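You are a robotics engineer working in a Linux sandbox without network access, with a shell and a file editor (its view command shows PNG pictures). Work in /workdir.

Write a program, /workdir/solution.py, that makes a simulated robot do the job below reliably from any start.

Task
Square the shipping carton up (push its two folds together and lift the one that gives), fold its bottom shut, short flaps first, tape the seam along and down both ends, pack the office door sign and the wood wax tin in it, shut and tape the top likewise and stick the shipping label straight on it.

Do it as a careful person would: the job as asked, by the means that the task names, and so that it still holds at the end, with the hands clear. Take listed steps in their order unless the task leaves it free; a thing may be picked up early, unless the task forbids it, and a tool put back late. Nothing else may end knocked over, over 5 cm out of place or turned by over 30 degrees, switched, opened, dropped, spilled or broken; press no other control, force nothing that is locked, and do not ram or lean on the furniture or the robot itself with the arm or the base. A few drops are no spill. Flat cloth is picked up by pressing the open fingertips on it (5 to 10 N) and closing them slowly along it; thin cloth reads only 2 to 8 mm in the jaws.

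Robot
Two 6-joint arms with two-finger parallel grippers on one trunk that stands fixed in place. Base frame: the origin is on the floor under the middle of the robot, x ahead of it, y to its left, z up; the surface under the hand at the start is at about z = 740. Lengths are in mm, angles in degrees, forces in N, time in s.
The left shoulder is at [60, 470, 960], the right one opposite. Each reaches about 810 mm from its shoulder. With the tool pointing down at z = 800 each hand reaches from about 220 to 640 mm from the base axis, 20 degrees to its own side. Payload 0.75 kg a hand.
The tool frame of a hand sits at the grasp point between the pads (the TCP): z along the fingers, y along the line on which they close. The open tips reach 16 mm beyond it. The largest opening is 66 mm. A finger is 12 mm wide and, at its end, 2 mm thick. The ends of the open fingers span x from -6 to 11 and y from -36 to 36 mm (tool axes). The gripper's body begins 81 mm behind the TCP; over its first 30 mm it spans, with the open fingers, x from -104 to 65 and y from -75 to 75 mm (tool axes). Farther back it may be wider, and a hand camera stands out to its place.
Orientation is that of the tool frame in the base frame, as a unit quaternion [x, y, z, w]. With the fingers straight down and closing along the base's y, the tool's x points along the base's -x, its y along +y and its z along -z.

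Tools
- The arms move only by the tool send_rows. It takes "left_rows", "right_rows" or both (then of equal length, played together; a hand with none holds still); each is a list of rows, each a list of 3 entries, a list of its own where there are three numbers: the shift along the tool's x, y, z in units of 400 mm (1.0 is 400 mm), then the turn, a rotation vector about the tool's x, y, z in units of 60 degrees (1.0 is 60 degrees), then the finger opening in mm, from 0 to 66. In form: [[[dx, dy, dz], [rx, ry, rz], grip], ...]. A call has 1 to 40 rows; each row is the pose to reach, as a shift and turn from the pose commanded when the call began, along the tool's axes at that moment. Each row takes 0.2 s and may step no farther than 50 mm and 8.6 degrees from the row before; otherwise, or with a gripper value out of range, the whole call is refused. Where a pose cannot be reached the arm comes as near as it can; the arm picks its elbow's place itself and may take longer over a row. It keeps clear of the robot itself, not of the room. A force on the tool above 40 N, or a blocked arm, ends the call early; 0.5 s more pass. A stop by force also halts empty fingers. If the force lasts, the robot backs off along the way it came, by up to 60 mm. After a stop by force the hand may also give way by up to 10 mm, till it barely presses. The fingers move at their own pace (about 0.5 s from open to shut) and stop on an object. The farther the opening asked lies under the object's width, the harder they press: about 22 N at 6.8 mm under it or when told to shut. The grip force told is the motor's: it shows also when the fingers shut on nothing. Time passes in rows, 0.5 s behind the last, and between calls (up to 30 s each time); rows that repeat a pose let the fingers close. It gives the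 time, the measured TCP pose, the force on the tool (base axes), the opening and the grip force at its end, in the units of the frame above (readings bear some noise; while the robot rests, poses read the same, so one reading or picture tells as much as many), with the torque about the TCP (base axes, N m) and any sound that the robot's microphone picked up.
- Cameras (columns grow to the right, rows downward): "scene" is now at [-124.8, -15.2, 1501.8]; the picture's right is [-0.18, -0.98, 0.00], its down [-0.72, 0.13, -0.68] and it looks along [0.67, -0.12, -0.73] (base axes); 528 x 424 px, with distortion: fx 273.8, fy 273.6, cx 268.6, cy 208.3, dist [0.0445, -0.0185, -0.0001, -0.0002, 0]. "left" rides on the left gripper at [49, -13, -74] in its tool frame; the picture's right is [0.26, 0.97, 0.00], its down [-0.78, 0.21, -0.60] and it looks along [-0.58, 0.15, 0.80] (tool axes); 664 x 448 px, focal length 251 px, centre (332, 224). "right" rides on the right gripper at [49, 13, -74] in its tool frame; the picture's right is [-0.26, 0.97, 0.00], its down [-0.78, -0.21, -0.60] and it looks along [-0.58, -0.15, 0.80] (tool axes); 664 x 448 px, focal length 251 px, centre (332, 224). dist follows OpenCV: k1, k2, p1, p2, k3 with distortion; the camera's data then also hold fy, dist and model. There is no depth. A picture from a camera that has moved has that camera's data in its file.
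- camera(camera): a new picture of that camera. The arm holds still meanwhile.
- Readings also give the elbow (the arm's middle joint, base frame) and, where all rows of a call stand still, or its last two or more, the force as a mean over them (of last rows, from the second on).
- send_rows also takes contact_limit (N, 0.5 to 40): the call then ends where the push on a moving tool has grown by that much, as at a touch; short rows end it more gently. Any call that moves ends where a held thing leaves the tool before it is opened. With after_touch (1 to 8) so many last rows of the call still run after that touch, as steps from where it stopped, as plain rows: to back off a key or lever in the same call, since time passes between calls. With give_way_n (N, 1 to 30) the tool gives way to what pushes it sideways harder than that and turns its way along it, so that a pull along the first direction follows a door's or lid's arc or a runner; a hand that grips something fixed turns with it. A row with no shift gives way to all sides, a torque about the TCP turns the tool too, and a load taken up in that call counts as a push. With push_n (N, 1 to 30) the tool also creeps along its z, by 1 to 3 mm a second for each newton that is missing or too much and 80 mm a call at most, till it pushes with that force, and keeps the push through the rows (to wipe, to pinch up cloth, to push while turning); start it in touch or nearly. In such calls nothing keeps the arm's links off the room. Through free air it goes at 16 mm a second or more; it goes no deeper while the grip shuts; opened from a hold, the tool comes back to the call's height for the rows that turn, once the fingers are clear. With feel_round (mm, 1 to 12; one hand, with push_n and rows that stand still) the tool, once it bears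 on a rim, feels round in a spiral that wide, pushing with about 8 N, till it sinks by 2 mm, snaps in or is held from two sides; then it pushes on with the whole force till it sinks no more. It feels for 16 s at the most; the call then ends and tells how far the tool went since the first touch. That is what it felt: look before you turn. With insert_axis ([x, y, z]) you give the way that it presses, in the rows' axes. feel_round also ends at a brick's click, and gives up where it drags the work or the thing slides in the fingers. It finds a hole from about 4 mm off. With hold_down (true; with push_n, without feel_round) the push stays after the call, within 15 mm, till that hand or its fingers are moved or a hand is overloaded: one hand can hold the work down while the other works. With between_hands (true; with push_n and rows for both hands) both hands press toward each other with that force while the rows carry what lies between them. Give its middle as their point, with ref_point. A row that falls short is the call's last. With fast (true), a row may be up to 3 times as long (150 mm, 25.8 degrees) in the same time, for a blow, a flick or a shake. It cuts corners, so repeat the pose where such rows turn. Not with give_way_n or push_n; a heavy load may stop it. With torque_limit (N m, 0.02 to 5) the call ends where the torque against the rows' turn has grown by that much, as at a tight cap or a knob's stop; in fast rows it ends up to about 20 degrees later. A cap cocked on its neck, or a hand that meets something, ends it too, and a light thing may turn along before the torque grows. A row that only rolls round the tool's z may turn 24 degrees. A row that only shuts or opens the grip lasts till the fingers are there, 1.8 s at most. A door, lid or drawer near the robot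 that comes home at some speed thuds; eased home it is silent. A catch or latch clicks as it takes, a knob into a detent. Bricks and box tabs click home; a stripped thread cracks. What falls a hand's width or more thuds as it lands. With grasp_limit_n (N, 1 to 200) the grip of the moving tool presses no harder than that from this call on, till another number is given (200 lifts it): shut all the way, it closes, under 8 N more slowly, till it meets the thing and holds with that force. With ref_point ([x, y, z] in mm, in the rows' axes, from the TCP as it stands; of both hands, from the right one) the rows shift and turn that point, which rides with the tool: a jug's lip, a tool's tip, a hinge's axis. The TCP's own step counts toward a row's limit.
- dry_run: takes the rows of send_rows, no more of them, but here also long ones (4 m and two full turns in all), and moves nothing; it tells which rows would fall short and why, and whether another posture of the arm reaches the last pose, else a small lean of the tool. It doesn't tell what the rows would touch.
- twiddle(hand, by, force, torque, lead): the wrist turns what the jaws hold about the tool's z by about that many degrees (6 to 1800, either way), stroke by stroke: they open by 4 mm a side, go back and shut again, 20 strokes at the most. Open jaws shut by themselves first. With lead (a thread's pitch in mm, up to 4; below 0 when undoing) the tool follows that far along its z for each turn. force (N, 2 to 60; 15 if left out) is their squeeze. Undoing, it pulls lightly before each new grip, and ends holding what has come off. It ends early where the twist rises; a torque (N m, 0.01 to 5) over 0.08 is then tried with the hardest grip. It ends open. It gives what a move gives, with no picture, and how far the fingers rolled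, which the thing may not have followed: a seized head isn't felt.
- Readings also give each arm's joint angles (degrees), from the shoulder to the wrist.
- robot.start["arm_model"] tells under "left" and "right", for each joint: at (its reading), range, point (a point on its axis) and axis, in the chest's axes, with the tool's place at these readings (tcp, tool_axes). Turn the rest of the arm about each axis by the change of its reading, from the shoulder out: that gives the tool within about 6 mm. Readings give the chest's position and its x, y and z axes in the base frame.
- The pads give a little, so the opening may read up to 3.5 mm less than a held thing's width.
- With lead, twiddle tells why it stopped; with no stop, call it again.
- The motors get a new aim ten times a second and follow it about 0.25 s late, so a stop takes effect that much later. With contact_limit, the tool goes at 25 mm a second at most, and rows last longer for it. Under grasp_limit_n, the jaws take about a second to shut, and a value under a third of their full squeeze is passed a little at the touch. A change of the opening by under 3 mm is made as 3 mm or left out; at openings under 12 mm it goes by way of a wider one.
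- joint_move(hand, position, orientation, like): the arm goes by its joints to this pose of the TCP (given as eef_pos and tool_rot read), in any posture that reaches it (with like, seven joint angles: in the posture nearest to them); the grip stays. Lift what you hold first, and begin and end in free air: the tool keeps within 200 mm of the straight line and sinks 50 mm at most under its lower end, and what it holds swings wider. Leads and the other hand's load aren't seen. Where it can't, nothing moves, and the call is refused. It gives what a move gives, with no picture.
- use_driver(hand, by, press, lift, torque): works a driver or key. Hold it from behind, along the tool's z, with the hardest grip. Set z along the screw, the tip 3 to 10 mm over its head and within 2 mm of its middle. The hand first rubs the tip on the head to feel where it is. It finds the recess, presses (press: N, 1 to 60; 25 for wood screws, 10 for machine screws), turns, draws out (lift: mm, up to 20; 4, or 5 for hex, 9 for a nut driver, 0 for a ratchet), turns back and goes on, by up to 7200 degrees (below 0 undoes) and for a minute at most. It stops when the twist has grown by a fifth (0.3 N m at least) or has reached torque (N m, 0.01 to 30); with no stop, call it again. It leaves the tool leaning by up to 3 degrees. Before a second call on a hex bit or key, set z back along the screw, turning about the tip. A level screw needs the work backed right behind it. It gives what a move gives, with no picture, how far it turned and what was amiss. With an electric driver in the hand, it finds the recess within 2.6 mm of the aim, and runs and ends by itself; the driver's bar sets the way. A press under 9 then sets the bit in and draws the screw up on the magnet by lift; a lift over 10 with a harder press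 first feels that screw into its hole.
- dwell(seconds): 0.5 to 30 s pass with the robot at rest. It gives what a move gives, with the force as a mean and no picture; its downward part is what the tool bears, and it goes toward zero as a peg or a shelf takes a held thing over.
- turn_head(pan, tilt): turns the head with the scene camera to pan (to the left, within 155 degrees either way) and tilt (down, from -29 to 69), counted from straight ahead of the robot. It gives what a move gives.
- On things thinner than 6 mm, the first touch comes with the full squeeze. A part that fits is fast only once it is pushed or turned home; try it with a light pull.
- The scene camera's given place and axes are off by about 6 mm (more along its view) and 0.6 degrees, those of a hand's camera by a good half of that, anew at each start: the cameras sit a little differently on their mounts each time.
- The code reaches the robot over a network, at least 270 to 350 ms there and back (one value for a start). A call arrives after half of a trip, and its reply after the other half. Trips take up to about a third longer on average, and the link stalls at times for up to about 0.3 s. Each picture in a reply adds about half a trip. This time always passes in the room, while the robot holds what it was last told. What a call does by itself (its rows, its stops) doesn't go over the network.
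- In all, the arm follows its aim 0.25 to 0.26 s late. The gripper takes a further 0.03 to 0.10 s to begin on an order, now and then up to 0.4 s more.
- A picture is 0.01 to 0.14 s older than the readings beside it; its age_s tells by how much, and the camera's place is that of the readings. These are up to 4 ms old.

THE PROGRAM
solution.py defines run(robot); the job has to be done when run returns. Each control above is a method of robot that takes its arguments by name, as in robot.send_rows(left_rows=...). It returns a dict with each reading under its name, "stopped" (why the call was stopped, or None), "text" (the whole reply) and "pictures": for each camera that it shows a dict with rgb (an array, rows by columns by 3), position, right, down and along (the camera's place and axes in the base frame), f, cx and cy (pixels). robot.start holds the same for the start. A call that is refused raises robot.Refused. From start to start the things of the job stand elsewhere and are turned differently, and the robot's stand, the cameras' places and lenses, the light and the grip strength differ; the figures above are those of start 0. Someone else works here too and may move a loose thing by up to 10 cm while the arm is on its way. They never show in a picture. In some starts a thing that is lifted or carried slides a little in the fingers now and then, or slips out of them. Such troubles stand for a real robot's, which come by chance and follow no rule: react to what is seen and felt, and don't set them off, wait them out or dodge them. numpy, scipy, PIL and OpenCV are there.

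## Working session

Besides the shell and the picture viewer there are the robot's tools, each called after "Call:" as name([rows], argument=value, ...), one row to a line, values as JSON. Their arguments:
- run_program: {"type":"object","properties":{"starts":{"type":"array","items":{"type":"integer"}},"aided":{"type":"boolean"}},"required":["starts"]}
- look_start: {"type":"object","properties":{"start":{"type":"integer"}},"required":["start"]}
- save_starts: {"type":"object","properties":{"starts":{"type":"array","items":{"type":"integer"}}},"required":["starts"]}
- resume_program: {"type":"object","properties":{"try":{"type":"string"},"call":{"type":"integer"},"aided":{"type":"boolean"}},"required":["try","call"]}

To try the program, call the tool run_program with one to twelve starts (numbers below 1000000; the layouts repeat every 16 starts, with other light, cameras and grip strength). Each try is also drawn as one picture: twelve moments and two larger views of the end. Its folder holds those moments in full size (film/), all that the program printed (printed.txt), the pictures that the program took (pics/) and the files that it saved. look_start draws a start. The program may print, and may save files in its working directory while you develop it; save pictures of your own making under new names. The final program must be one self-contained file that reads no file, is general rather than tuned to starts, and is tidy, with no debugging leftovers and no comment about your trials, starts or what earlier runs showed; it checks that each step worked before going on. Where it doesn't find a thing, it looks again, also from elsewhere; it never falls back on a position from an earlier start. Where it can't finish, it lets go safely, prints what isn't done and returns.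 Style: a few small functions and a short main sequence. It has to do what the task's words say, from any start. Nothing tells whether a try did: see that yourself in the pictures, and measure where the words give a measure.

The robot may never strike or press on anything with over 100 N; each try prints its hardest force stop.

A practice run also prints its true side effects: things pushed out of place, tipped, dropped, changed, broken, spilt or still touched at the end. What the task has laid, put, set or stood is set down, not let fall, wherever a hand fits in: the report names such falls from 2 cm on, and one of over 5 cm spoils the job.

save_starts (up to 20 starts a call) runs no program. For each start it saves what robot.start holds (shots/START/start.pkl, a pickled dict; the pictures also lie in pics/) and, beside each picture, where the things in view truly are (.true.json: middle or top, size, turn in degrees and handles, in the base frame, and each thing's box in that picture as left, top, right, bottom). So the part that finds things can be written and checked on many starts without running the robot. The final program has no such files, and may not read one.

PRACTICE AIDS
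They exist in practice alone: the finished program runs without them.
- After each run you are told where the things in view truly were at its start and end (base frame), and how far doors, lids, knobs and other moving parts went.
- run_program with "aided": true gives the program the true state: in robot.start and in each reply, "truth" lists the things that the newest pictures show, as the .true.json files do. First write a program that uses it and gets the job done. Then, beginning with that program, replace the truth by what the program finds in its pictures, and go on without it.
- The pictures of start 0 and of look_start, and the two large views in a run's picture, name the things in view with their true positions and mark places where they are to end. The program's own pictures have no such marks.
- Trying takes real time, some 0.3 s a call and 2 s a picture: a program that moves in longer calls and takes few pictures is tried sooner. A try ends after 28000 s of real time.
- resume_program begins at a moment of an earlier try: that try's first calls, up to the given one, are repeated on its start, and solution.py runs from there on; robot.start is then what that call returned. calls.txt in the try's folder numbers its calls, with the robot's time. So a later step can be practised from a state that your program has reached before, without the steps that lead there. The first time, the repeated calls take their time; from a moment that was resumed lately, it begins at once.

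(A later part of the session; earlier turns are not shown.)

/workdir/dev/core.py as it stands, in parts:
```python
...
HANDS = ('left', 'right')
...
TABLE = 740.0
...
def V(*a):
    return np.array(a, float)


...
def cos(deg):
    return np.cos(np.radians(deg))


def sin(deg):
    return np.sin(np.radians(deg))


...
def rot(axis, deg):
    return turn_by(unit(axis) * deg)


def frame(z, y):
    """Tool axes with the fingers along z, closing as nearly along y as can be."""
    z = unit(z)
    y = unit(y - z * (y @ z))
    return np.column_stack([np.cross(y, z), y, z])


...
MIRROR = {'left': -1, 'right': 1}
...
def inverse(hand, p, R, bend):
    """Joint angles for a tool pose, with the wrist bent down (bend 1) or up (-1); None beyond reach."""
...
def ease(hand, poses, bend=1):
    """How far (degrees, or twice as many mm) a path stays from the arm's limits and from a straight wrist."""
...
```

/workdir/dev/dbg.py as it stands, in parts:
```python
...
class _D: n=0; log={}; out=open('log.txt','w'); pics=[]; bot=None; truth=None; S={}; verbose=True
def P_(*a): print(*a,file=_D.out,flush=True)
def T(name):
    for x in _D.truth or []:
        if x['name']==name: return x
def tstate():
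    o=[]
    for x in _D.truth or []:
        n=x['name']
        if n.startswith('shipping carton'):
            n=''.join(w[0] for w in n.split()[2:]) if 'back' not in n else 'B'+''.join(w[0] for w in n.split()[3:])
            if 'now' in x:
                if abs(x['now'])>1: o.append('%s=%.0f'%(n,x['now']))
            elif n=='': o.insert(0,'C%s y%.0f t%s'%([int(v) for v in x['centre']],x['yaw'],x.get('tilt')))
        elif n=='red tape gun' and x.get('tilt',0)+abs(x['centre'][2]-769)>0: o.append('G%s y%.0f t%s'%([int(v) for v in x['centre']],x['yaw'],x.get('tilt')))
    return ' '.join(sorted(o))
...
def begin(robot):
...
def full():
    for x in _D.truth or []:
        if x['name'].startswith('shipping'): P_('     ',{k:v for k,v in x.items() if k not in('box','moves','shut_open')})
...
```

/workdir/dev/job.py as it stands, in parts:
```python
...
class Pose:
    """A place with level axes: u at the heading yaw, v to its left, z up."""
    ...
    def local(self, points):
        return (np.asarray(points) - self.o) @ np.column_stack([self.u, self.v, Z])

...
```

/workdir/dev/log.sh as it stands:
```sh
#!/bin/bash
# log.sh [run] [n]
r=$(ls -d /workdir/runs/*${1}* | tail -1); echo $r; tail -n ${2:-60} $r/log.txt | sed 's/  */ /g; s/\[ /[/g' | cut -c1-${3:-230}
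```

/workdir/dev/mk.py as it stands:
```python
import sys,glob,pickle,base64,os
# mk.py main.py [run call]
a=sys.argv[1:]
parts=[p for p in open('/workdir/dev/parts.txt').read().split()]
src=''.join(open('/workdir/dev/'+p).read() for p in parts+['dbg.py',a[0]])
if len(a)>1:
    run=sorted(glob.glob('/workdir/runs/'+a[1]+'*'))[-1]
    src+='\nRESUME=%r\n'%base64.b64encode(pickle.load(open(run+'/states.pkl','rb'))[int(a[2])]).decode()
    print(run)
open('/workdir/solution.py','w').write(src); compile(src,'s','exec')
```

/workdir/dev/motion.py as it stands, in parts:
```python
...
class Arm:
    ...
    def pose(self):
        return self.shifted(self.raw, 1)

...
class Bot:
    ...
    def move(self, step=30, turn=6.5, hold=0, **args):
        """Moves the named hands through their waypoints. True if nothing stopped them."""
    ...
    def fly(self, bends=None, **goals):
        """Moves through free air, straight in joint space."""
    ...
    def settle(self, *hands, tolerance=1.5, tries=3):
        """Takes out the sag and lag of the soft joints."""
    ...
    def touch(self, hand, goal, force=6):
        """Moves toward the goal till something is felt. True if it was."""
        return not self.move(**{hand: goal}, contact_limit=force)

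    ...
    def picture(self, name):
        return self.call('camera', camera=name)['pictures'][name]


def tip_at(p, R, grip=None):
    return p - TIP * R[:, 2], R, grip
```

```bash
cd /workdir; dev/log.sh 030 75 230 | sed "s/'shipping carton//; s/ w0.0//g; s/Bw=[0-9]* //; s/ rw=.*//; s/array//g; s/\]\[[-0-9 ]*\] F/] F/g" | grep -v "flap'\|label" ; python3 dev/show.py - - 4 .5
```

```text
/workdir/runs/030_start9
#129 248s L[292 -6 971] e[-3 0 11] F[-1 1 2] R[399 -110 963] e[3 -6 3] F[5 2 1] Bbf=-1 Btf=-6 C[398, 1, 866] y136 t90 fbf=-1 lbf=48 ltf=9 lw=90 rbf=55
#130 250s L[292 -9 937] e[-2 -3 18] F[-1 0 9] R[399 -112 932] e[4 -8 13] F[2 0 0] Bbf=-1 Btf=-6 C[398, 1, 866] y136 t90 fbf=-1 lbf=86 ltf=9 lw=89 rbf=75
 tips [([-69. , -4.1, 7.8]), ([78.8, -3. , 2.7])]
#131 252s L[290 -5 912] e[-1 -2 13] F[1 -4 3] R[400 -111 919] e[1 -4 20] F[1 0 7] Bbf=-1 Btf=-6 C[399, 2, 866] y136 t90 fbf=-1 ftf=2 lbf=111 ltf=9 lw=89 rbf=105
 tips [([-73.6, -2.3, -17.2]), ([78.7, -1. , -10.4])]
#132 253s L[287 1 895] e[-1 0 7] F[3 -5 4] R[403 -112 910] e[0 -1 22] F[0 1 6] Bbf=-1 Btf=-7 C[400, 3, 866] y136 t90 fbf=-1 ftf=2 lbf=129 ltf=9 lw=89 rbf=129
 tips [([-80.1, -0.6, -34.7]), ([81.3, 0. , -20. ])]
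#133 254s L[285 6 883] e[2 1 4] F[3 -7 2] R[401 -112 899] e[-5 2 19] F[-1 3 4] Bbf=-1 Btf=-7 C[400, 3, 866] y136 t90 fbf=-1 ftf=2 lbf=140 ltf=9 lw=89 rbf=143
 tips [([-85.6, 1.9, -46.3]), ([80.6, -1.6, -30.9])]
#134 256s L[283 8 881] e[5 0 7] F[5 -8 4] R[404 -114 892] e[-7 5 18] F[-2 2 4] Btf=-7 C[400, 3, 866] y136 t90 fbf=-1 ftf=2 lbf=150 ltf=9 lw=89 rbf=147
 tips [([-87.9, 2.6, -48.8]), ([83.7, -1.2, -37.7])]
#135 257s L[281 11 880] e[7 -2 13] F[7 -9 6] R[407 -115 889] e[-9 8 21] F[-3 2 8] Btf=-7 C[400, 4, 866] y137 t90 ftf=2 lbf=156 ltf=9 lw=87 rbf=149
 tips [([-91.3, 2.9, -49.4]), ([85.6, 0.6, -40.5])]
#136 pic scene Btf=-7 C[400, 4, 866] y137 t90 ftf=2 lbf=156 ltf=9 lw=87 rbf=149
#137 pic left Btf=-7 C[400, 4, 866] y137 t90 ftf=2 lbf=156 ltf=9 lw=87 rbf=149
#138 260s L[286 3 995] e[-1 3 6] F[-4 6 -2] R[403 -118 987] e[0 -7 -2] F[0 0 -2] Btf=-6 C[395, 5, 866] y137 t90 ftf=1 lbf=88 ltf=9 lw=92 rbf=86
#140 pic scene Btf=-6 C[395, 5, 866] y137 t90 ftf=1 lbf=88 ltf=9 lw=92 rbf=86
#141 267s L[291 -7 930] e[-3 0 11] F[0 -1 2] R[399 -111 934] e[4 -7 15] F[0 0 1] Btf=-6 C[395, 5, 866] y137 t90 ftf=1 lbf=88 ltf=9 lw=92 rbf=86
#142 269s L[287 2 889] e[0 1 2] F[3 -6 1] R[402 -112 906] e[-1 -2 19] F[-1 0 5] Btf=-6 C[395, 6, 866] y137 t90 ftf=1 lbf=132 ltf=9 lw=92 rbf=134
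#143 270s L[281 11 880] e[7 -2 13] F[6 -8 7] R[407 -115 889] e[-9 8 22] F[-2 3 9] Bbf=1 Btf=-6 C[396, 7, 866] y137 t90 ftf=2 lbf=156 ltf=9 lw=90 rbf=148
 tips [([-91.2, 2.7, -49.3]), ([86.1, 0.3, -40.5])]
Bbf=2 Btf=-6 C[396, 7, 866] y137 t90 ftf=2 lbf=156 ltf=9 lw=90 rbf=149
#145 293s L[286 4 995] e[-1 3 6] F[-2 5 -2] R[403 -117 987] e[1 -6 -2] F[0 0 -2] Bbf=1 Btf=-6 C[394, 5, 866] y137 t90 ftf=1 lbf=95 ltf=9 lw=92 rbf=89
#147 pic scene Bbf=1 Btf=-6 C[394, 5, 866] y137 t90 ftf=1 lbf=95 ltf=9 lw=92 rbf=89
/workdir/runs/030_start9 4
```

```bash
cd /workdir; cat > dev/m2.py <<'E'
def run(robot):
    b=begin(robot); box=Pose(344,-53,-43,TABLE+177); u,v=box.u,box.v
    def tool(h,lean=38):
        z=-Z*cos(lean)-u*MIRROR[h]*sin(lean); return max((frame(z,v*s) for s in (1,-1)),key=lambda R:R[2,0])
    def at(vv,z,uu=35): return {h:tip_at(box(uu*MIRROR[h],-vv*MIRROR[h],z),tool(h),0) for h in HANDS}
    def arc(a,r=58): return at(77-r*sin(a)+4*cos(a),r*cos(a)+3*sin(a))
    def show(): P_('    tips',[box.local(a.pose[0]+16*a.pose[1][:,2]) for a in b.arms.values()])
    for h in HANDS: P_(h,[ease(h,[at(105,130)[h],at(105,58)[h],arc(45)[h],arc(90)[h]],s) for s in (1,-1)],inverse(h,*arc(90)[h][:2],1))
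    b.move(left=(b.left.aim[0]+Z*70,),right=(b.right.aim[0]+Z*70,))
    b.fly(**at(105,130)); b.move(**at(105,58)); b.settle(*HANDS,tolerance=4,tries=1); b.picture('scene')
    for a in (0,20,40,60,80,100): b.move(**arc(a),step=8); show()
    b.picture('scene')
    b.move(**at(20,-14),step=6); show()
    b.move(left=tip_at(box(-45,10,0),tool('left'),0),step=6); show()
    b.move(left=tip_at(box(-60,0,0),tool('left'),66),hold=2); show()
    b.move(left=tip_at(box(-60,0,-16),tool('left'),66),step=6); show()
    b.move(right=at(30,120,90)['right']); show(); b.picture('scene'); b.picture('right'); full()
E
python3 dev/mk.py m2.py 030 145
```

```text
/workdir/runs/030_start9
```

Call:
resume_program(try="030_start9", call=145, aided=true)

```text
start 9: the program ran to its end; ended at 321 s after 19 calls; force stops 0; side effects: order box back bottom is still touched; order box front bottom is still touched; picture: runs/031_start9/film.png
truly, at the start (base frame, mm): shipping carton middle [415.0, -100.0, 742.0], turned -73.0 degrees; office door sign middle [335.0, 72.0, 752.0], turned 10.0 degrees; shipping carton inside top [373.0, -113.0, 818.0], turned -73.0 degrees; wood wax tin middle [390.0, 204.0, 753.0], turned 66.0 degrees; shipping label middle [545.0, 128.0, 815.0], turned -69.0 degrees; shipping carton left bottom flap middle [324.0, -92.0, 748.0], turned to 0.0 degrees (shut 90.0, open 0.0); shipping carton front bottom flap middle [330.0, -126.0, 742.0], turned to 0.0 degrees (shut 90.0, open 0.0); shipping carton left wall middle [405.0, -67.0, 748.0], turned to 2.0 degrees (shut 90.0, open 0.0); shipping carton back bottom flap middle [374.0, -270.0, 751.0], turned to 0.0 degrees (shut 90.0, open 0.0); shipping carton back wall middle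 [459.0, -244.0, 751.0], turned to 178.0 degrees (shut 90.0, open 0.0); shipping carton left top flap middle [486.0, -42.0, 748.0], turned to 0.0 degrees (shut 90.0, open 0.0); shipping carton front top flap middle [500.0, -74.0, 742.0], turned to 0.0 degrees (shut 90.0, open 0.0); shipping carton back top flap middle [544.0, -218.0, 751.0], turned to 0.0 degrees (shut 90.0, open 0.0); label feeder middle [569.0, 138.0, 777.0], turned -69.0 degrees; red tape gun middle [476.0, -457.0, 769.0], turned 11.0 degrees
truly, at the end (base frame, mm): shipping carton middle [389.0, 5.0, 866.0], turned 143.0 degrees; office door sign middle [333.0, 308.0, 752.0], turned 0.0 degrees; shipping carton inside top [343.0, -57.0, 911.0], turned 143.0 degrees; wood wax tin middle [440.0, 142.0, 753.0], turned 62.0 degrees; shipping label middle [545.0, 128.0, 815.0], turned -69.0 degrees; shipping carton right bottom flap middle [282.0, -13.0, 913.0], turned to 89.6 degrees (shut 90.0, open 0.0); shipping carton front bottom flap middle [367.0, -26.0, 923.0], turned to 80.8 degrees (shut 90.0, open 0.0); shipping carton back bottom flap middle [317.0, -86.0, 919.0], turned to 86.6 degrees (shut 90.0, open 0.0); shipping carton right wall middle [252.0, 11.0, 866.0], turned to 88.3 degrees (shut 90.0, open 0.0); shipping carton left bottom flap middle [402.0, -99.0, 910.0], turned to 94.8 degrees (shut 90.0, open 0.0); shipping carton back wall middle [294.0, -116.0, 866.0], turned to 91.7 degrees (shut 90.0, open 0.0); shipping carton right top flap middle [252.0, 11.0, 781.0], turned to -0.0 degrees (shut 90.0, open 0.0); shipping carton front top flap middle [391.0, 6.0, 778.0], turned to -3.4 degrees (shut 90.0, open 0.0); shipping carton left wall middle [431.0, -123.0, 866.0],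 turned to 88.3 degrees (shut 90.0, open 0.0); shipping carton back top flap middle [294.0, -117.0, 778.0], turned to -0.7 degrees (shut 90.0, open 0.0); shipping carton left top flap middle [427.0, -119.0, 782.0], turned to 9.2 degrees (shut 90.0, open 0.0)
truly, parts that move: shipping carton left bottom flap turns from 90 (shut) to 0 (open) degrees: 0 at the start, 0 to 156.2 on the way, 94.8 at the end; shipping carton front bottom flap turns from 90 (shut) to 0 (open) degrees: 0 at the start, -1.4 to 86.9 on the way, 80.8 at the end; shipping carton left wall turns from 90 (shut) to 0 (open) degrees: 2 at the start, 2 to 92 on the way, 88.3 at the end; shipping carton back bottom flap turns from 90 (shut) to 0 (open) degrees: 0 at the start, -1.3 to 90.3 on the way, 86.6 at the end; shipping carton back wall turns from 90 (shut) to 0 (open) degrees: 178 at the start, 88 to 178 on the way, 91.7 at the end; shipping carton left top flap turns from 90 (shut) to 0 (open) degrees: 0 at the start, 0 to 9.2 on the way, 9.2 at the end; shipping carton front top flap turns from 90 (shut) to 0 (open) degrees: 0 at the start, -3.4 to 2.4 on the way, -3.4 at the end; shipping carton back top flap turns from 90 (shut) to 0 (open) degrees: 0 at the start, -6.8 to 0 on the way, -0.7 at the end
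```

```bash
cd /workdir; cat > dev/l.sh <<'E'
/workdir/dev/log.sh "$1" ${2:-75} ${3:-230} | sed "s/'shipping carton//; s/ w0.0//g; s/Bw=[0-9]* //; s/ rw=[0-9]*//; s/array//g; s/\]\[[-0-9 ]*\] F/] F/g; s/np.float64//g" | grep -v "^ *{\|pic "
E
chmod +x dev/l.sh; dev/l.sh 031 ; python3 dev/show.py - - 4 .5
```

```text
/workdir/runs/031_start9
left [(8.24234334033909), (1.9647546420470121)] [66.2 20.4 95.3 -27.5 31.6 -137.4]
right [(29.572502405297627), (8.572502405297627)] [36.2 30.6 78.3 37.7 81.6 70. ]
#146 295s L[287 2 1065] e[0 1 5] F[-2 6 -2] R[404 -116 1069] e[2 -6 10] F[-4 -5 -2] Bbf=1 Btf=-6 C[394, 5, 866] y137 t90 ftf=1 lbf=95 ltf=9 lw=92 rbf=89
#147 299s L[382 51 1058] e[-1 -4 -2] F[3 -3 0] R[307 -162 1067] e[1 -2 8] F[3 3 1] Bbf=1 Btf=-6 C[394, 5, 866] y137 t90 ftf=1 lbf=95 ltf=9 lw=92 rbf=89
#148 301s L[381 54 998] e[-2 0 10] F[0 0 0] R[305 -165 1004] e[0 -4 16] F[0 0 2] Bbf=1 Btf=-6 C[394, 5, 866] y137 t90 ftf=1 lbf=95 ltf=9 lw=92 rbf=89
#149 302s L[382 54 988] e[-1 -1 1] F[0 0 3] R[306 -163 993] e[1 -3 5] F[-1 -2 1] Bbf=1 Btf=-6 C[394, 5, 866] y137 t90 ftf=1 lbf=95 ltf=9 lw=92 rbf=89
#151 304s L[371 45 983] e[5 8 -5] F[-1 5 0] R[322 -146 990] e[0 -3 3] F[-4 -3 0] Bbf=2 Btf=-6 C[395, 7, 866] y139 t90 ftf=1 lbf=95 ltf=9 lw=90 rbf=89
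 tips [([-37.2, 90.2, 52.9]), ([37.5, -83.4, 60.9])]
#152 305s L[364 35 982] e[11 13 -3] F[-1 7 2] R[335 -133 989] e[0 -4 4] F[-5 -5 3] Bbf=12 Btf=-5 C[397, 8, 866] y142 t90 fbf=9 ftf=1 lbf=95 ltf=9 lw=87 rbf=89
 tips [([-35.3, 78.1, 52.7]), ([38. , -64.1, 59.6])]
#153 307s L[354 21 978] e[13 12 2] F[-1 8 4] R[348 -118 983] e[0 -4 7] F[-5 -5 4] Bbf=27 Btf=-5 C[397, 7, 866] y143 t90 fbf=22 ftf=1 lbf=95 ltf=9 lw=87 rbf=89
 tips [([-33.3, 61. , 48.8]), ([37.6, -45.2, 53. ])]
#154 308s L[348 11 968] e[18 12 6] F[2 6 7] R[356 -108 970] e[-1 -3 9] F[-4 -5 6] Bbf=44 Btf=-5 C[397, 7, 866] y143 t90 fbf=33 ftf=1 lbf=95 ltf=9 lw=87 rbf=89
 tips [([-30.3, 50.2, 38.2]), ([36.2, -32.3, 40.4])]
#155 310s L[341 0 954] e[16 7 11] F[3 3 8] R[362 -101 951] e[-1 -2 9] F[-4 -3 6] Bbf=68 Btf=-3 C[395, 5, 866] y143 t90 fbf=53 ftf=-1 lbf=95 ltf=9 lw=87 rbf=89
 tips [([-27.7, 36.9, 24.5]), ([35.7, -22.6, 21.9])]
#156 311s L[337 -6 936] e[13 3 14] F[2 0 7] R[365 -97 934] e[1 1 12] F[0 -1 5] Bbf=87 Btf=-4 C[395, 6, 866] y143 t90 fbf=76 lbf=95 ltf=9 lw=87 rbf=90
 tips [([-27. , 29.8, 7.2]), ([35.4, -17.5, 4.7])]
#158 313s L[337 -6 928] e[12 1 12] F[3 -2 6] R[365 -96 931] e[2 2 15] F[1 -1 9] Bbf=90 Btf=-4 C[396, 6, 866] y143 t90 fbf=87 lbf=95 ltf=9 lw=87 rbf=90
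 tips [([-26.9, 29. , -1.5]), ([35.1, -16.5, 1.2])]
#159 315s L[328 -2 930] e[17 6 1] F[5 -3 3] Bbf=90 Btf=-4 C[395, 7, 866] y143 t90 fbf=85 lbf=95 ltf=9 lw=88 rbf=90
 tips [([-36.4, 26.2, 0.8]), ([35. , -16.4, 1.2])]
#160 316s L[312 2 932] e[19 7 3] F[7 -3 4] w66.1 Bbf=90 Btf=-4 C[392, 8, 866] y143 t90 fbf=71 lbf=95 ltf=9 lw=88 rbf=90
 tips [([-50.5, 18.7, 2.9]), ([34.3, -17.3, 1.6])]
#161 318s L[311 1 929] e[18 6 15] F[2 3 11] w66.1 Bbf=90 Btf=-4 C[392, 8, 866] y143 t90 fbf=81 lbf=95 ltf=9 lw=88 rbf=90
 tips [([-50.6, 17.5, -0.2]), ([34.4, -17.3, 1.5])]
#162 319s R[398 -142 1044] e[1 1 -6] F[-1 0 -2] Bbf=87 C[389, 5, 866] y143 t90 fbf=81 ftf=-3 lbf=95 ltf=9 lw=88 rbf=90
 tips [([-50.7, 13.3, -0.1]), ([89.9, -28.7, 114.5])]
/workdir/runs/031_start9 4
```

View /tmp/m.png

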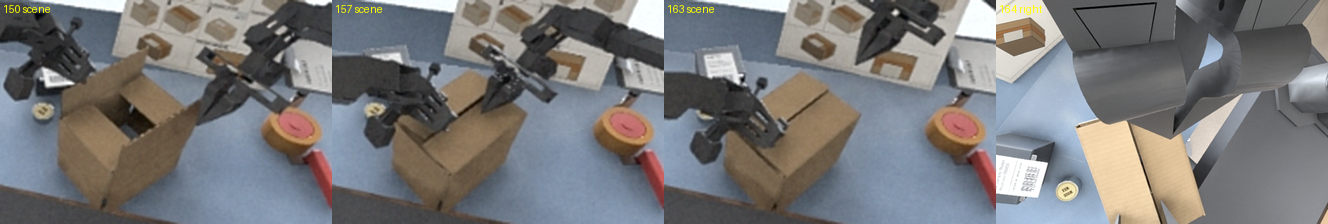

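```bash
cd /workdir; cat >> dev/job.py <<'E'


GRIP_POINT, ROLLER = V(-43.4, -17, -3), V(141.5, -50.5, 0)


def gun_pose(box, u, z, slope):
    """The tool's pose with the gun's roller at (u, z) over the seam and its body rising at that slope."""
    x, y = box.u * cos(slope) - Z * sin(slope), box.u * sin(slope) + Z * cos(slope)
    G = np.column_stack([x, y, np.cross(x, y)])
    return box(u, 0, z) + G @ (GRIP_POINT - ROLLER), G @ rot(Y, -35) @ frame(-Z, -Y)


def take_gun(bot, gun):
    R, p = rot(gun.v, -33) @ frame(-Z, -gun.v), gun(-43.4, -17, 26)
    bot.fly(right=(p + Z * 110, R, 56))
    bot.move(right=(p + Z * 30,))
    bot.settle('right')
    bot.move(right=(p,), step=10)
    bot.move(right=(None, None, 0), hold=4)
    bot.move(right=[(p + Z * 60,), (p + Z * 300,)], step=15)
E
cat >> dev/dbg.py <<'E'
def roller(b,box):
    g=T('red tape gun'); p,R=b.right.pose; G=R@(rot(Y,-35)@frame(-Z,-Y)).T
    s='    roller(model) %s'%box.local(p+G@(ROLLER-GRIP_POINT))
    if g and 'handles' in g: s+=' C_err %s H_err %s'%(G.T@(V(*g['centre'])-p)+GRIP_POINT, G.T@(V(*g['handles'][0])-p)+GRIP_POINT-V(-93.4,-17,0))
    P_(s,[x for x in _D.truth if 'tape' in x['name'] and 'gun' not in x['name']])
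E
cat > dev/m2.py <<'E'
def run(robot):
    b=begin(robot); box=Pose(341.5,-55.5,-37,921); at=lambda *a:gun_pose(box,*a)
    P_([round(ease('right',[at(*a)])) for a in ((190,90,80),(166,-50,100),(120,0,90),(95,4,50),(0,4,45),(-114,4,40),(-122,-55,35),(-122,-55,60))])
    take_gun(b,Pose(476,-457,11)); b.picture('scene'); roller(b,box)
    b.fly(right=at(200,70,85)); b.move(right=at(166,-50,100)); b.settle('right'); b.picture('right'); b.picture('scene'); roller(b,box)
    b.touch('right',at(110,-50,100),5); roller(b,box); b.picture('right')
    b.move(right=at(116,-50,100),step=5); roller(b,box)
    b.move(right=at(116,-10,95),step=6); roller(b,box);  b.picture('right'); b.picture('scene')
E
python3 dev/mk.py m2.py 031 162
```

```text
/workdir/runs/031_start9
```

Call:
resume_program(try="031_start9", call=162, aided=true)

```text
start 9: the program ran to its end; ended at 367 s after 25 calls; force stops 0; side effects: order box back bottom is still touched; order box front bottom is still touched; order gun is still touched; picture: runs/032_start9/film.png
truly, at the start (base frame, mm): shipping carton middle [415.0, -100.0, 742.0], turned -73.0 degrees; office door sign middle [335.0, 72.0, 752.0], turned 10.0 degrees; shipping carton inside top [373.0, -113.0, 818.0], turned -73.0 degrees; wood wax tin middle [390.0, 204.0, 753.0], turned 66.0 degrees; shipping label middle [545.0, 128.0, 815.0], turned -69.0 degrees; shipping carton left bottom flap middle [324.0, -92.0, 748.0], turned to 0.0 degrees (shut 90.0, open 0.0); shipping carton front bottom flap middle [330.0, -126.0, 742.0], turned to 0.0 degrees (shut 90.0, open 0.0); shipping carton left wall middle [405.0, -67.0, 748.0], turned to 2.0 degrees (shut 90.0, open 0.0); shipping carton back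 bottom flap middle [374.0, -270.0, 751.0], turned to 0.0 degrees (shut 90.0, open 0.0); shipping carton back wall middle [459.0, -244.0, 751.0], turned to 178.0 degrees (shut 90.0, open 0.0); shipping carton left top flap middle [486.0, -42.0, 748.0], turned to 0.0 degrees (shut 90.0, open 0.0); shipping carton front top flap middle [500.0, -74.0, 742.0], turned to 0.0 degrees (shut 90.0, open 0.0); shipping carton back top flap middle [544.0, -218.0, 751.0], turned to 0.0 degrees (shut 90.0, open 0.0); label feeder middle [569.0, 138.0, 777.0], turned -69.0 degrees; red tape gun middle [476.0, -457.0, 769.0], turned 11.0 degrees
truly, at the end (base frame, mm): shipping carton middle [388.0, 4.0, 866.0], turned 143.0 degrees; office door sign middle [333.0, 308.0, 752.0], turned 0.0 degrees; shipping carton inside top [343.0, -58.0, 911.0], turned 143.0 degrees; wood wax tin middle [440.0, 142.0, 753.0], turned 62.0 degrees; shipping label middle [545.0, 128.0, 815.0], turned -69.0 degrees; shipping carton right bottom flap middle [281.0, -13.0, 913.0], turned to 89.6 degrees (shut 90.0, open 0.0); shipping carton front bottom flap middle [366.0, -26.0, 923.0], turned to 80.8 degrees (shut 90.0, open 0.0); red tape gun middle [495.0, -163.0, 1041.0], turned 69.0 degrees; shipping carton back bottom flap middle [316.0, -86.0, 919.0], turned to 86.6 degrees (shut 90.0, open 0.0); shipping carton right wall middle [251.0, 10.0, 866.0], turned to 88.3 degrees (shut 90.0, open 0.0); shipping carton left bottom flap middle [401.0, -100.0, 910.0], turned to 94.8 degrees (shut 90.0, open 0.0); shipping carton back wall middle [294.0, -117.0, 866.0], turned to 91.7 degrees (shut 90.0, open 0.0); shipping carton right top flap middle [251.0, 10.0, 781.0], turned to -0.0 degrees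 (shut 90.0, open 0.0); shipping carton front top flap middle [390.0, 6.0, 778.0], turned to -3.6 degrees (shut 90.0, open 0.0); shipping carton left wall middle [431.0, -123.0, 866.0], turned to 88.3 degrees (shut 90.0, open 0.0); shipping carton back top flap middle [293.0, -117.0, 778.0], turned to -0.2 degrees (shut 90.0, open 0.0)
truly, parts that move: shipping carton left bottom flap turns from 90 (shut) to 0 (open) degrees: 0 at the start, 0 to 94.9 on the way, 94.8 at the end; shipping carton front bottom flap turns from 90 (shut) to 0 (open) degrees: 0 at the start, -0.4 to 86.9 on the way, 80.8 at the end; shipping carton left wall turns from 90 (shut) to 0 (open) degrees: 2 at the start, 2 to 91.9 on the way, 88.3 at the end; shipping carton back bottom flap turns from 90 (shut) to 0 (open) degrees: 0 at the start, 0 to 90.3 on the way, 86.6 at the end; shipping carton back wall turns from 90 (shut) to 0 (open) degrees: 178 at the start, 88.1 to 178 on the way, 91.7 at the end; shipping carton left top flap turns from 90 (shut) to 0 (open) degrees: 0 at the start, 0 to 9.2 on the way, 9.2 at the end; shipping carton front top flap turns from 90 (shut) to 0 (open) degrees: 0 at the start, -3.6 to 1.1 on the way, -3.6 at the end; shipping carton back top flap turns from 90 (shut) to 0 (open) degrees: 0 at the start, -5.6 to 0 on the way, -0.2 at the end
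```

```bash
cd /workdir; dev/l.sh 032 | sed 's/ Bbf.*C\[/ C[/; s/ lbf.*//'; CZ=950 python3 dev/show.py - - 3 .7
```

```text
/workdir/runs/032_start9
[40, 33, 26, 31, 47, 41, 33, 46]
#163 326s R[477 -387 909] e[-2 4 0] F[4 0 0] w55.5 C[389, 4, 866] y143 t90 fbf=81 ftf=-4
#164 328s R[435 -477 879] e[-1 4 3] F[2 0 -1] w55.5 C[389, 4, 866] y143 t90 fbf=81 ftf=-4
#165 330s R[436 -479 804] e[-1 3 8] F[0 0 -1] w55.5 C[389, 4, 866] y143 t90 fbf=81 ftf=-4
#166 331s R[434 -481 795] e[-2 1 -1] F[-1 -1 2] w55.5 C[389, 4, 866] y143 t90 fbf=81 ftf=-4
#167 332s R[436 -485 795] e[0 -3 -1] F[-1 0 1] w55.5 C[389, 4, 866] y143 t90 fbf=81 ftf=-4
#168 333s R[435 -482 794] e[-2 0 -2] F[-2 -1 0] w55.5 C[389, 4, 866] y143 t90 fbf=81 ftf=-4
#169 334s R[435 -482 766] e[-2 0 0] F[-1 0 2] w55.5 C[389, 4, 866] y143 t90 fbf=81 ftf=-4
#170 336s R[436 -482 767] e[-1 0 1] F[-3 0 3] w22.0 C[389, 4, 866] y143 t90 fbf=81 ftf=-4
#171 341s R[438 -482 1049] e[2 0 -17] F[0 0 -7] w22.0 C[389, 4, 866] y143 t90 G[479, -454, 1034] y12 t22 fbf=81 ftf=-4
 roller(model) [481.1 -166.2 115.4] C_err [3.1 2. -13.3] H_err [7.6 1.2 13.7] []
#173 346s R[503 -366 1105] e[1 -3 -14] F[-3 -1 -6] w22.0 C[389, 4, 866] y143 t90 G[496, -330, 1070] y77 t56 fbf=81 ftf=-4
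#174 351s R[525 -221 1151] e[5 -3 -17] F[-4 -1 -6] w22.0 C[389, 4, 866] y143 t90 G[533, -226, 1102] y84 t100 fbf=81 ftf=-4
#175 352s R[522 -186 1160] e[5 -3 -18] F[-4 -2 -5] w22.0 C[389, 4, 866] y143 t90 G[541, -196, 1114] y40 t104 fbf=81 ftf=-4
#176 354s R[530 -193 1039] e[2 -1 -8] F[1 0 -2] w22.0 C[389, 4, 866] y143 t90 G[540, -193, 991] y89 t105 fbf=81 ftf=-4
#177 355s R[529 -193 1039] e[1 0 -9] F[1 0 -4] w22.0 C[389, 4, 866] y143 t90 G[539, -192, 990] y90 t105 fbf=81 ftf=-4
#178 356s R[531 -193 1039] e[3 0 -8] F[4 2 -4] w22.0 C[389, 4, 866] y143 t90 G[541, -192, 991] y89 t105 fbf=81 ftf=-4
#179 357s R[529 -193 1046] e[1 -1 -1] F[5 2 -5] w22.0 C[389, 4, 866] y143 t90 G[539, -193, 997] y88 t105 fbf=81 ftf=-4
 roller(model) [166.5 -1.9 -50.8] C_err [1.4 -0.9 -9.6] H_err [4.6 -0.2 16.4] []
#182 361s R[492 -168 1051] e[9 -10 4] F[8 -2 -4] w22.0 C[389, 4, 866] y143 t90 G[504, -170, 1003] y82 t106 fbf=81 ftf=-4
 roller(model) [127. -1.8 -47.8] C_err [2.3 0.5 -9.1] H_err [6.3 0.8 16.8] []
#184 363s R[491 -168 1050] e[3 -6 3] F[2 -2 -5] w22.0 C[388, 4, 866] y143 t90 G[503, -170, 1002] y81 t105 fbf=81 ftf=-4
 roller(model) [125.1 -3.6 -47.9] C_err [2.8 1.2 -9.3] H_err [6.1 0.2 16. ] []
#185 366s R[480 -158 1088] e[5 -6 -5] F[2 -1 -6] w22.0 C[388, 4, 866] y143 t90 G[495, -163, 1040] y69 t105 fbf=81 ftf=-4
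 roller(model) [124.5 -5.3 -15. ] C_err [2.7 1.3 -9.6] H_err [5.8 0.9 16.9] []
/workdir/runs/032_start9 6
```

View /tmp/m.png

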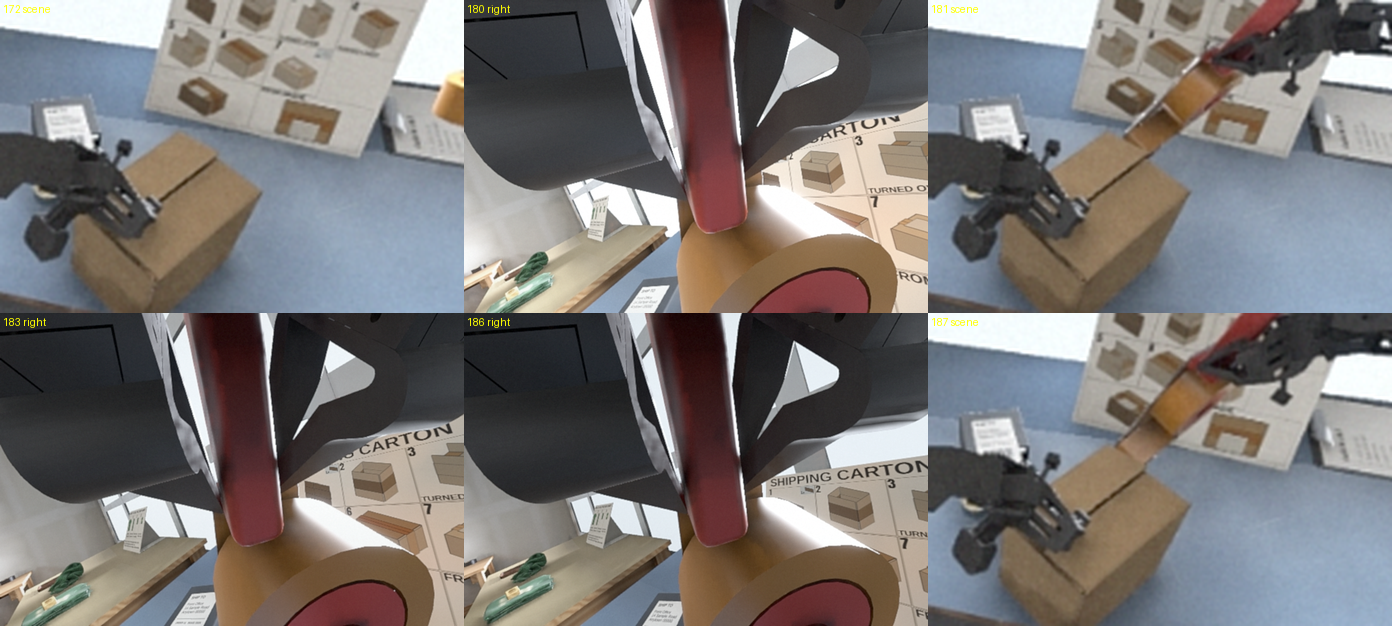

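```bash
cd /workdir; sed -i 's/rot(Y, -35) @ frame(-Z, -Y)/rot(Y, -PITCH) @ frame(-Z, -Y)/; s/^GRIP_POINT, ROLLER = V(-43.4, -17, -3), V(141.5, -50.5, 0)/GRIP_POINT, ROLLER, PITCH = V(-46, -17, -5), V(141.5, -50.5, 0), 51/' dev/job.py; sed -i 's/rot(Y,-35)/rot(Y,-PITCH)/' dev/dbg.py
cat > dev/m2.py <<'E'
def run(robot):
    b=begin(robot); box=Pose(341.5,-55.5,-37,921); at=lambda *a:gun_pose(box,*a); L=b.left
    P_([round(ease('right',[at(*a)])) for a in ((190,90,80),(166,-50,100),(120,0,90),(95,4,50),(0,4,45),(-114,4,40),(-122,-55,35),(-122,-55,60))])
    b.picture('scene')
    b.move(right=at(166,-50,100)); b.settle('right'); roller(b,box)
    b.touch('right',at(110,-50,100),5); roller(b,box)
    b.move(right=at(106,-50,100),step=5); roller(b,box)
    b.move(right=at(106,-10,95),step=6); roller(b,box); b.picture('scene')
    b.move(right=[at(108,5,90),at(104,10,75),at(92,0,60)],step=6,turn=3); roller(b,box); b.picture('scene')
    b.move(right=at(50,-6,50),step=6); roller(b,box); b.picture('scene'); b.picture('left')
    b.move(left=[(L.aim[0]+Z*30-box.u*20,),(L.aim[0]+Z*40-box.u*120+box.v*60,),(V(230,330,1000),)],step=20); b.picture('scene')
    b.move(right=at(-30,-6,45),step=8); roller(b,box); b.picture('scene')
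    b.move(right=at(-105,-6,42),step=8); roller(b,box); b.picture('scene'); b.picture('left')
E
python3 dev/mk.py m2.py 032 179
```

```text
/workdir/runs/032_start9
```

Call:
resume_program(try="032_start9", call=179, aided=true)

```text
start 9: the program ran to its end; ended at 393 s after 20 calls; force stops 0; side effects: order box right is still touched; order gun is still touched; picture: runs/033_start9/film.png
truly, at the start (base frame, mm): shipping carton middle [415.0, -100.0, 742.0], turned -73.0 degrees; office door sign middle [335.0, 72.0, 752.0], turned 10.0 degrees; shipping carton inside top [373.0, -113.0, 818.0], turned -73.0 degrees; wood wax tin middle [390.0, 204.0, 753.0], turned 66.0 degrees; shipping label middle [545.0, 128.0, 815.0], turned -69.0 degrees; shipping carton left bottom flap middle [324.0, -92.0, 748.0], turned to 0.0 degrees (shut 90.0, open 0.0); shipping carton front bottom flap middle [330.0, -126.0, 742.0], turned to 0.0 degrees (shut 90.0, open 0.0); shipping carton left wall middle [405.0, -67.0, 748.0], turned to 2.0 degrees (shut 90.0, open 0.0); shipping carton back bottom flap middle [374.0, -270.0, 751.0], turned to 0.0 degrees (shut 90.0, open 0.0); shipping carton back wall middle [459.0, -244.0, 751.0], turned to 178.0 degrees (shut 90.0, open 0.0); shipping carton left top flap middle [486.0, -42.0, 748.0], turned to 0.0 degrees (shut 90.0, open 0.0); shipping carton front top flap middle [500.0, -74.0, 742.0], turned to 0.0 degrees (shut 90.0, open 0.0); shipping carton back top flap middle [544.0, -218.0, 751.0], turned to 0.0 degrees (shut 90.0, open 0.0); label feeder middle [569.0, 138.0, 777.0], turned -69.0 degrees; red tape gun middle [476.0, -457.0, 769.0], turned 11.0 degrees
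truly, at the end (base frame, mm): shipping carton middle [343.0, 61.0, 882.0], turned 148.0 degrees; office door sign middle [333.0, 308.0, 752.0], turned 0.0 degrees; shipping carton inside top [295.0, -1.0, 923.0], turned 148.0 degrees; wood wax tin middle [440.0, 142.0, 753.0], turned 62.0 degrees; shipping label middle [545.0, 128.0, 815.0], turned -69.0 degrees; red tape gun middle [215.0, 46.0, 1045.0], turned -38.0 degrees; shipping carton right bottom flap middle [235.0, 38.0, 915.0], turned to 87.8 degrees (shut 90.0, open 0.0); shipping carton front bottom flap middle [318.0, 45.0, 960.0], turned to 39.5 degrees (shut 90.0, open 0.0); shipping carton back bottom flap middle [262.0, -48.0, 959.0], turned to 34.0 degrees (shut 90.0, open 0.0); shipping carton right wall middle [210.0, 55.0, 862.0], turned to 90.9 degrees (shut 90.0, open 0.0); shipping carton left bottom flap middle [358.0, -42.0, 934.0], turned to 94.7 degrees (shut 90.0, open 0.0); shipping carton back wall middle [263.0, -70.0, 877.0], turned to 89.1 degrees (shut 90.0, open 0.0); shipping carton right top flap middle [223.0, 50.0, 778.0], turned to -0.0 degrees (shut 90.0, open 0.0); shipping carton front top flap middle [356.0, 57.0, 794.0], turned to -0.6 degrees (shut 90.0, open 0.0); shipping carton back top flap middle [275.0, -77.0, 789.0], turned to -4.2 degrees (shut 90.0, open 0.0); label feeder middle [569.0, 138.0, 777.0], turned -69.0 degrees
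truly, parts that move: shipping carton left bottom flap turns from 90 (shut) to 0 (open) degrees: 0 at the start, 0 to 102 on the way, 94.7 at the end; shipping carton front bottom flap turns from 90 (shut) to 0 (open) degrees: 0 at the start, 0 to 80.8 on the way, 39.5 at the end; shipping carton left wall turns from 90 (shut) to 0 (open) degrees: 2 at the start, 2 to 92.4 on the way, 90.9 at the end; shipping carton back bottom flap turns from 90 (shut) to 0 (open) degrees: 0 at the start, 0 to 86.6 on the way, 34 at the end; shipping carton back wall turns from 90 (shut) to 0 (open) degrees: 178 at the start, 87.6 to 178 on the way, 89.1 at the end; shipping carton left top flap turns from 90 (shut) to 0 (open) degrees: 0 at the start, 0 to 9.1 on the way, 9.1 at the end; shipping carton front top flap turns from 90 (shut) to 0 (open) degrees: 0 at the start, -0.8 to 0 on the way, -0.6 at the end; shipping carton back top flap turns from 90 (shut) to 0 (open) degrees: 0 at the start, -4.4 to 0 on the way, -4.2 at the end
```

```bash
cd /workdir; dev/l.sh 033 | sed 's/ Btf=[-0-9]*//; s/ lbf.*//; s/ G\[.*t[0-9]* fbf/ fbf/'; CZ=950 ZM=.33 python3 dev/show.py - 1: 4 .55
```

```text
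/workdir/runs/033_start9
[19, 47, 48, 51, 48, 13, 15, 38]
#181 359s R[526 -193 1060] e[-3 -2 11] F[-4 -2 -4] w21.7 Bbf=87 C[389, 4, 866] y143 t90 fbf=81
#182 360s R[529 -192 1051] e[0 -2 1] F[-4 -1 -4] w22.0 Bbf=87 C[389, 4, 866] y143 t90 fbf=81
#183 361s R[529 -192 1050] e[0 -1 0] F[-4 -2 -6] w22.0 Bbf=87 C[389, 4, 866] y143 t90 fbf=81
 roller(model) [165.7 -0.5 -49.3] C_err [-0.1 0.6 1.1] H_err [-0.2 0.7 1.3] []
#184 363s R[519 -179 1040] e[0 4 -10] F[-4 -1 -5] w22.0 STOP row 1 (right hand): the force on the tool changed by as much as Bbf=84 C[389, 3, 866] y144 t90 fbf=70
 roller(model) [148.3 -0.5 -59. ] C_err [-0.4 0.3 0.6] H_err [-0.7 1.3 1.3] []
#185 366s R[498 -165 1031] e[16 -10 -18] F[8 0 -4] w22.0 Bbf=83 C[390, 3, 866] y144 t90 fbf=68
 roller(model) [126.9 -3.3 -68.8] C_err [-0.6 1.2 1.9] H_err [-0.8 1.8 1.9] []
#186 368s R[485 -154 1069] e[17 -8 -26] F[3 -2 -7] w22.0 Bbf=83 C[390, 3, 866] y144 t90 fbf=67
 roller(model) [124.6 -5.6 -35.5] C_err [-0. 1.4 2.1] H_err [-0.6 1.7 2.2] []
#188 375s R[388 -76 1095] e[22 -8 -5] F[5 -2 -2] w22.0 Bbf=83 C[388, 1, 867] y142 t90 fbf=66
 roller(model) [118.5 1.1 -3.7] C_err [1.3 5.1 3. ] H_err [1.3 3.4 3.8] []
#190 379s R[328 -31 1078] e[19 -7 -2] F[3 -5 -2] w22.0 Bbf=83 C[351, 24, 866] y143 t90 fbf=67
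 roller(model) [74. 1.7 -5.3] C_err [0.7 7. 2.9] H_err [1.4 2.7 3.8] []
 ! left hand out of reach, approached as far as the arm can: row 18 (row 18: joint 6 at its end (1 is at the shoulder); short by 10.0 mm and 0.0 degrees)
#193 384s L[242 287 1000] e[9 3 2] F[0 -2 1] w66.1 Bbf=52 C[349, 29, 867] y144 t90 fbf=67
#195 388s R[239 34 1066] e[5 2 -5] F[-1 -4 -5] w21.7 Bbf=18 C[325, 74, 879] y163 t95 fbf=48
 roller(model) [-24.8 2.9 -9.3] C_err [1.7 6.6 3.4] H_err [1.5 5.4 4. ] []
#197 392s R[179 84 1058] e[12 2 -7] F[2 -7 -5] w22.0 Bbf=34 C[343, 61, 882] y148 t92 fbf=40
 roller(model) [-94.5 4.4 -11.4] C_err [1.5 6.8 2.6] H_err [1.3 8.3 3.9] []
/workdir/runs/033_start9 8
```

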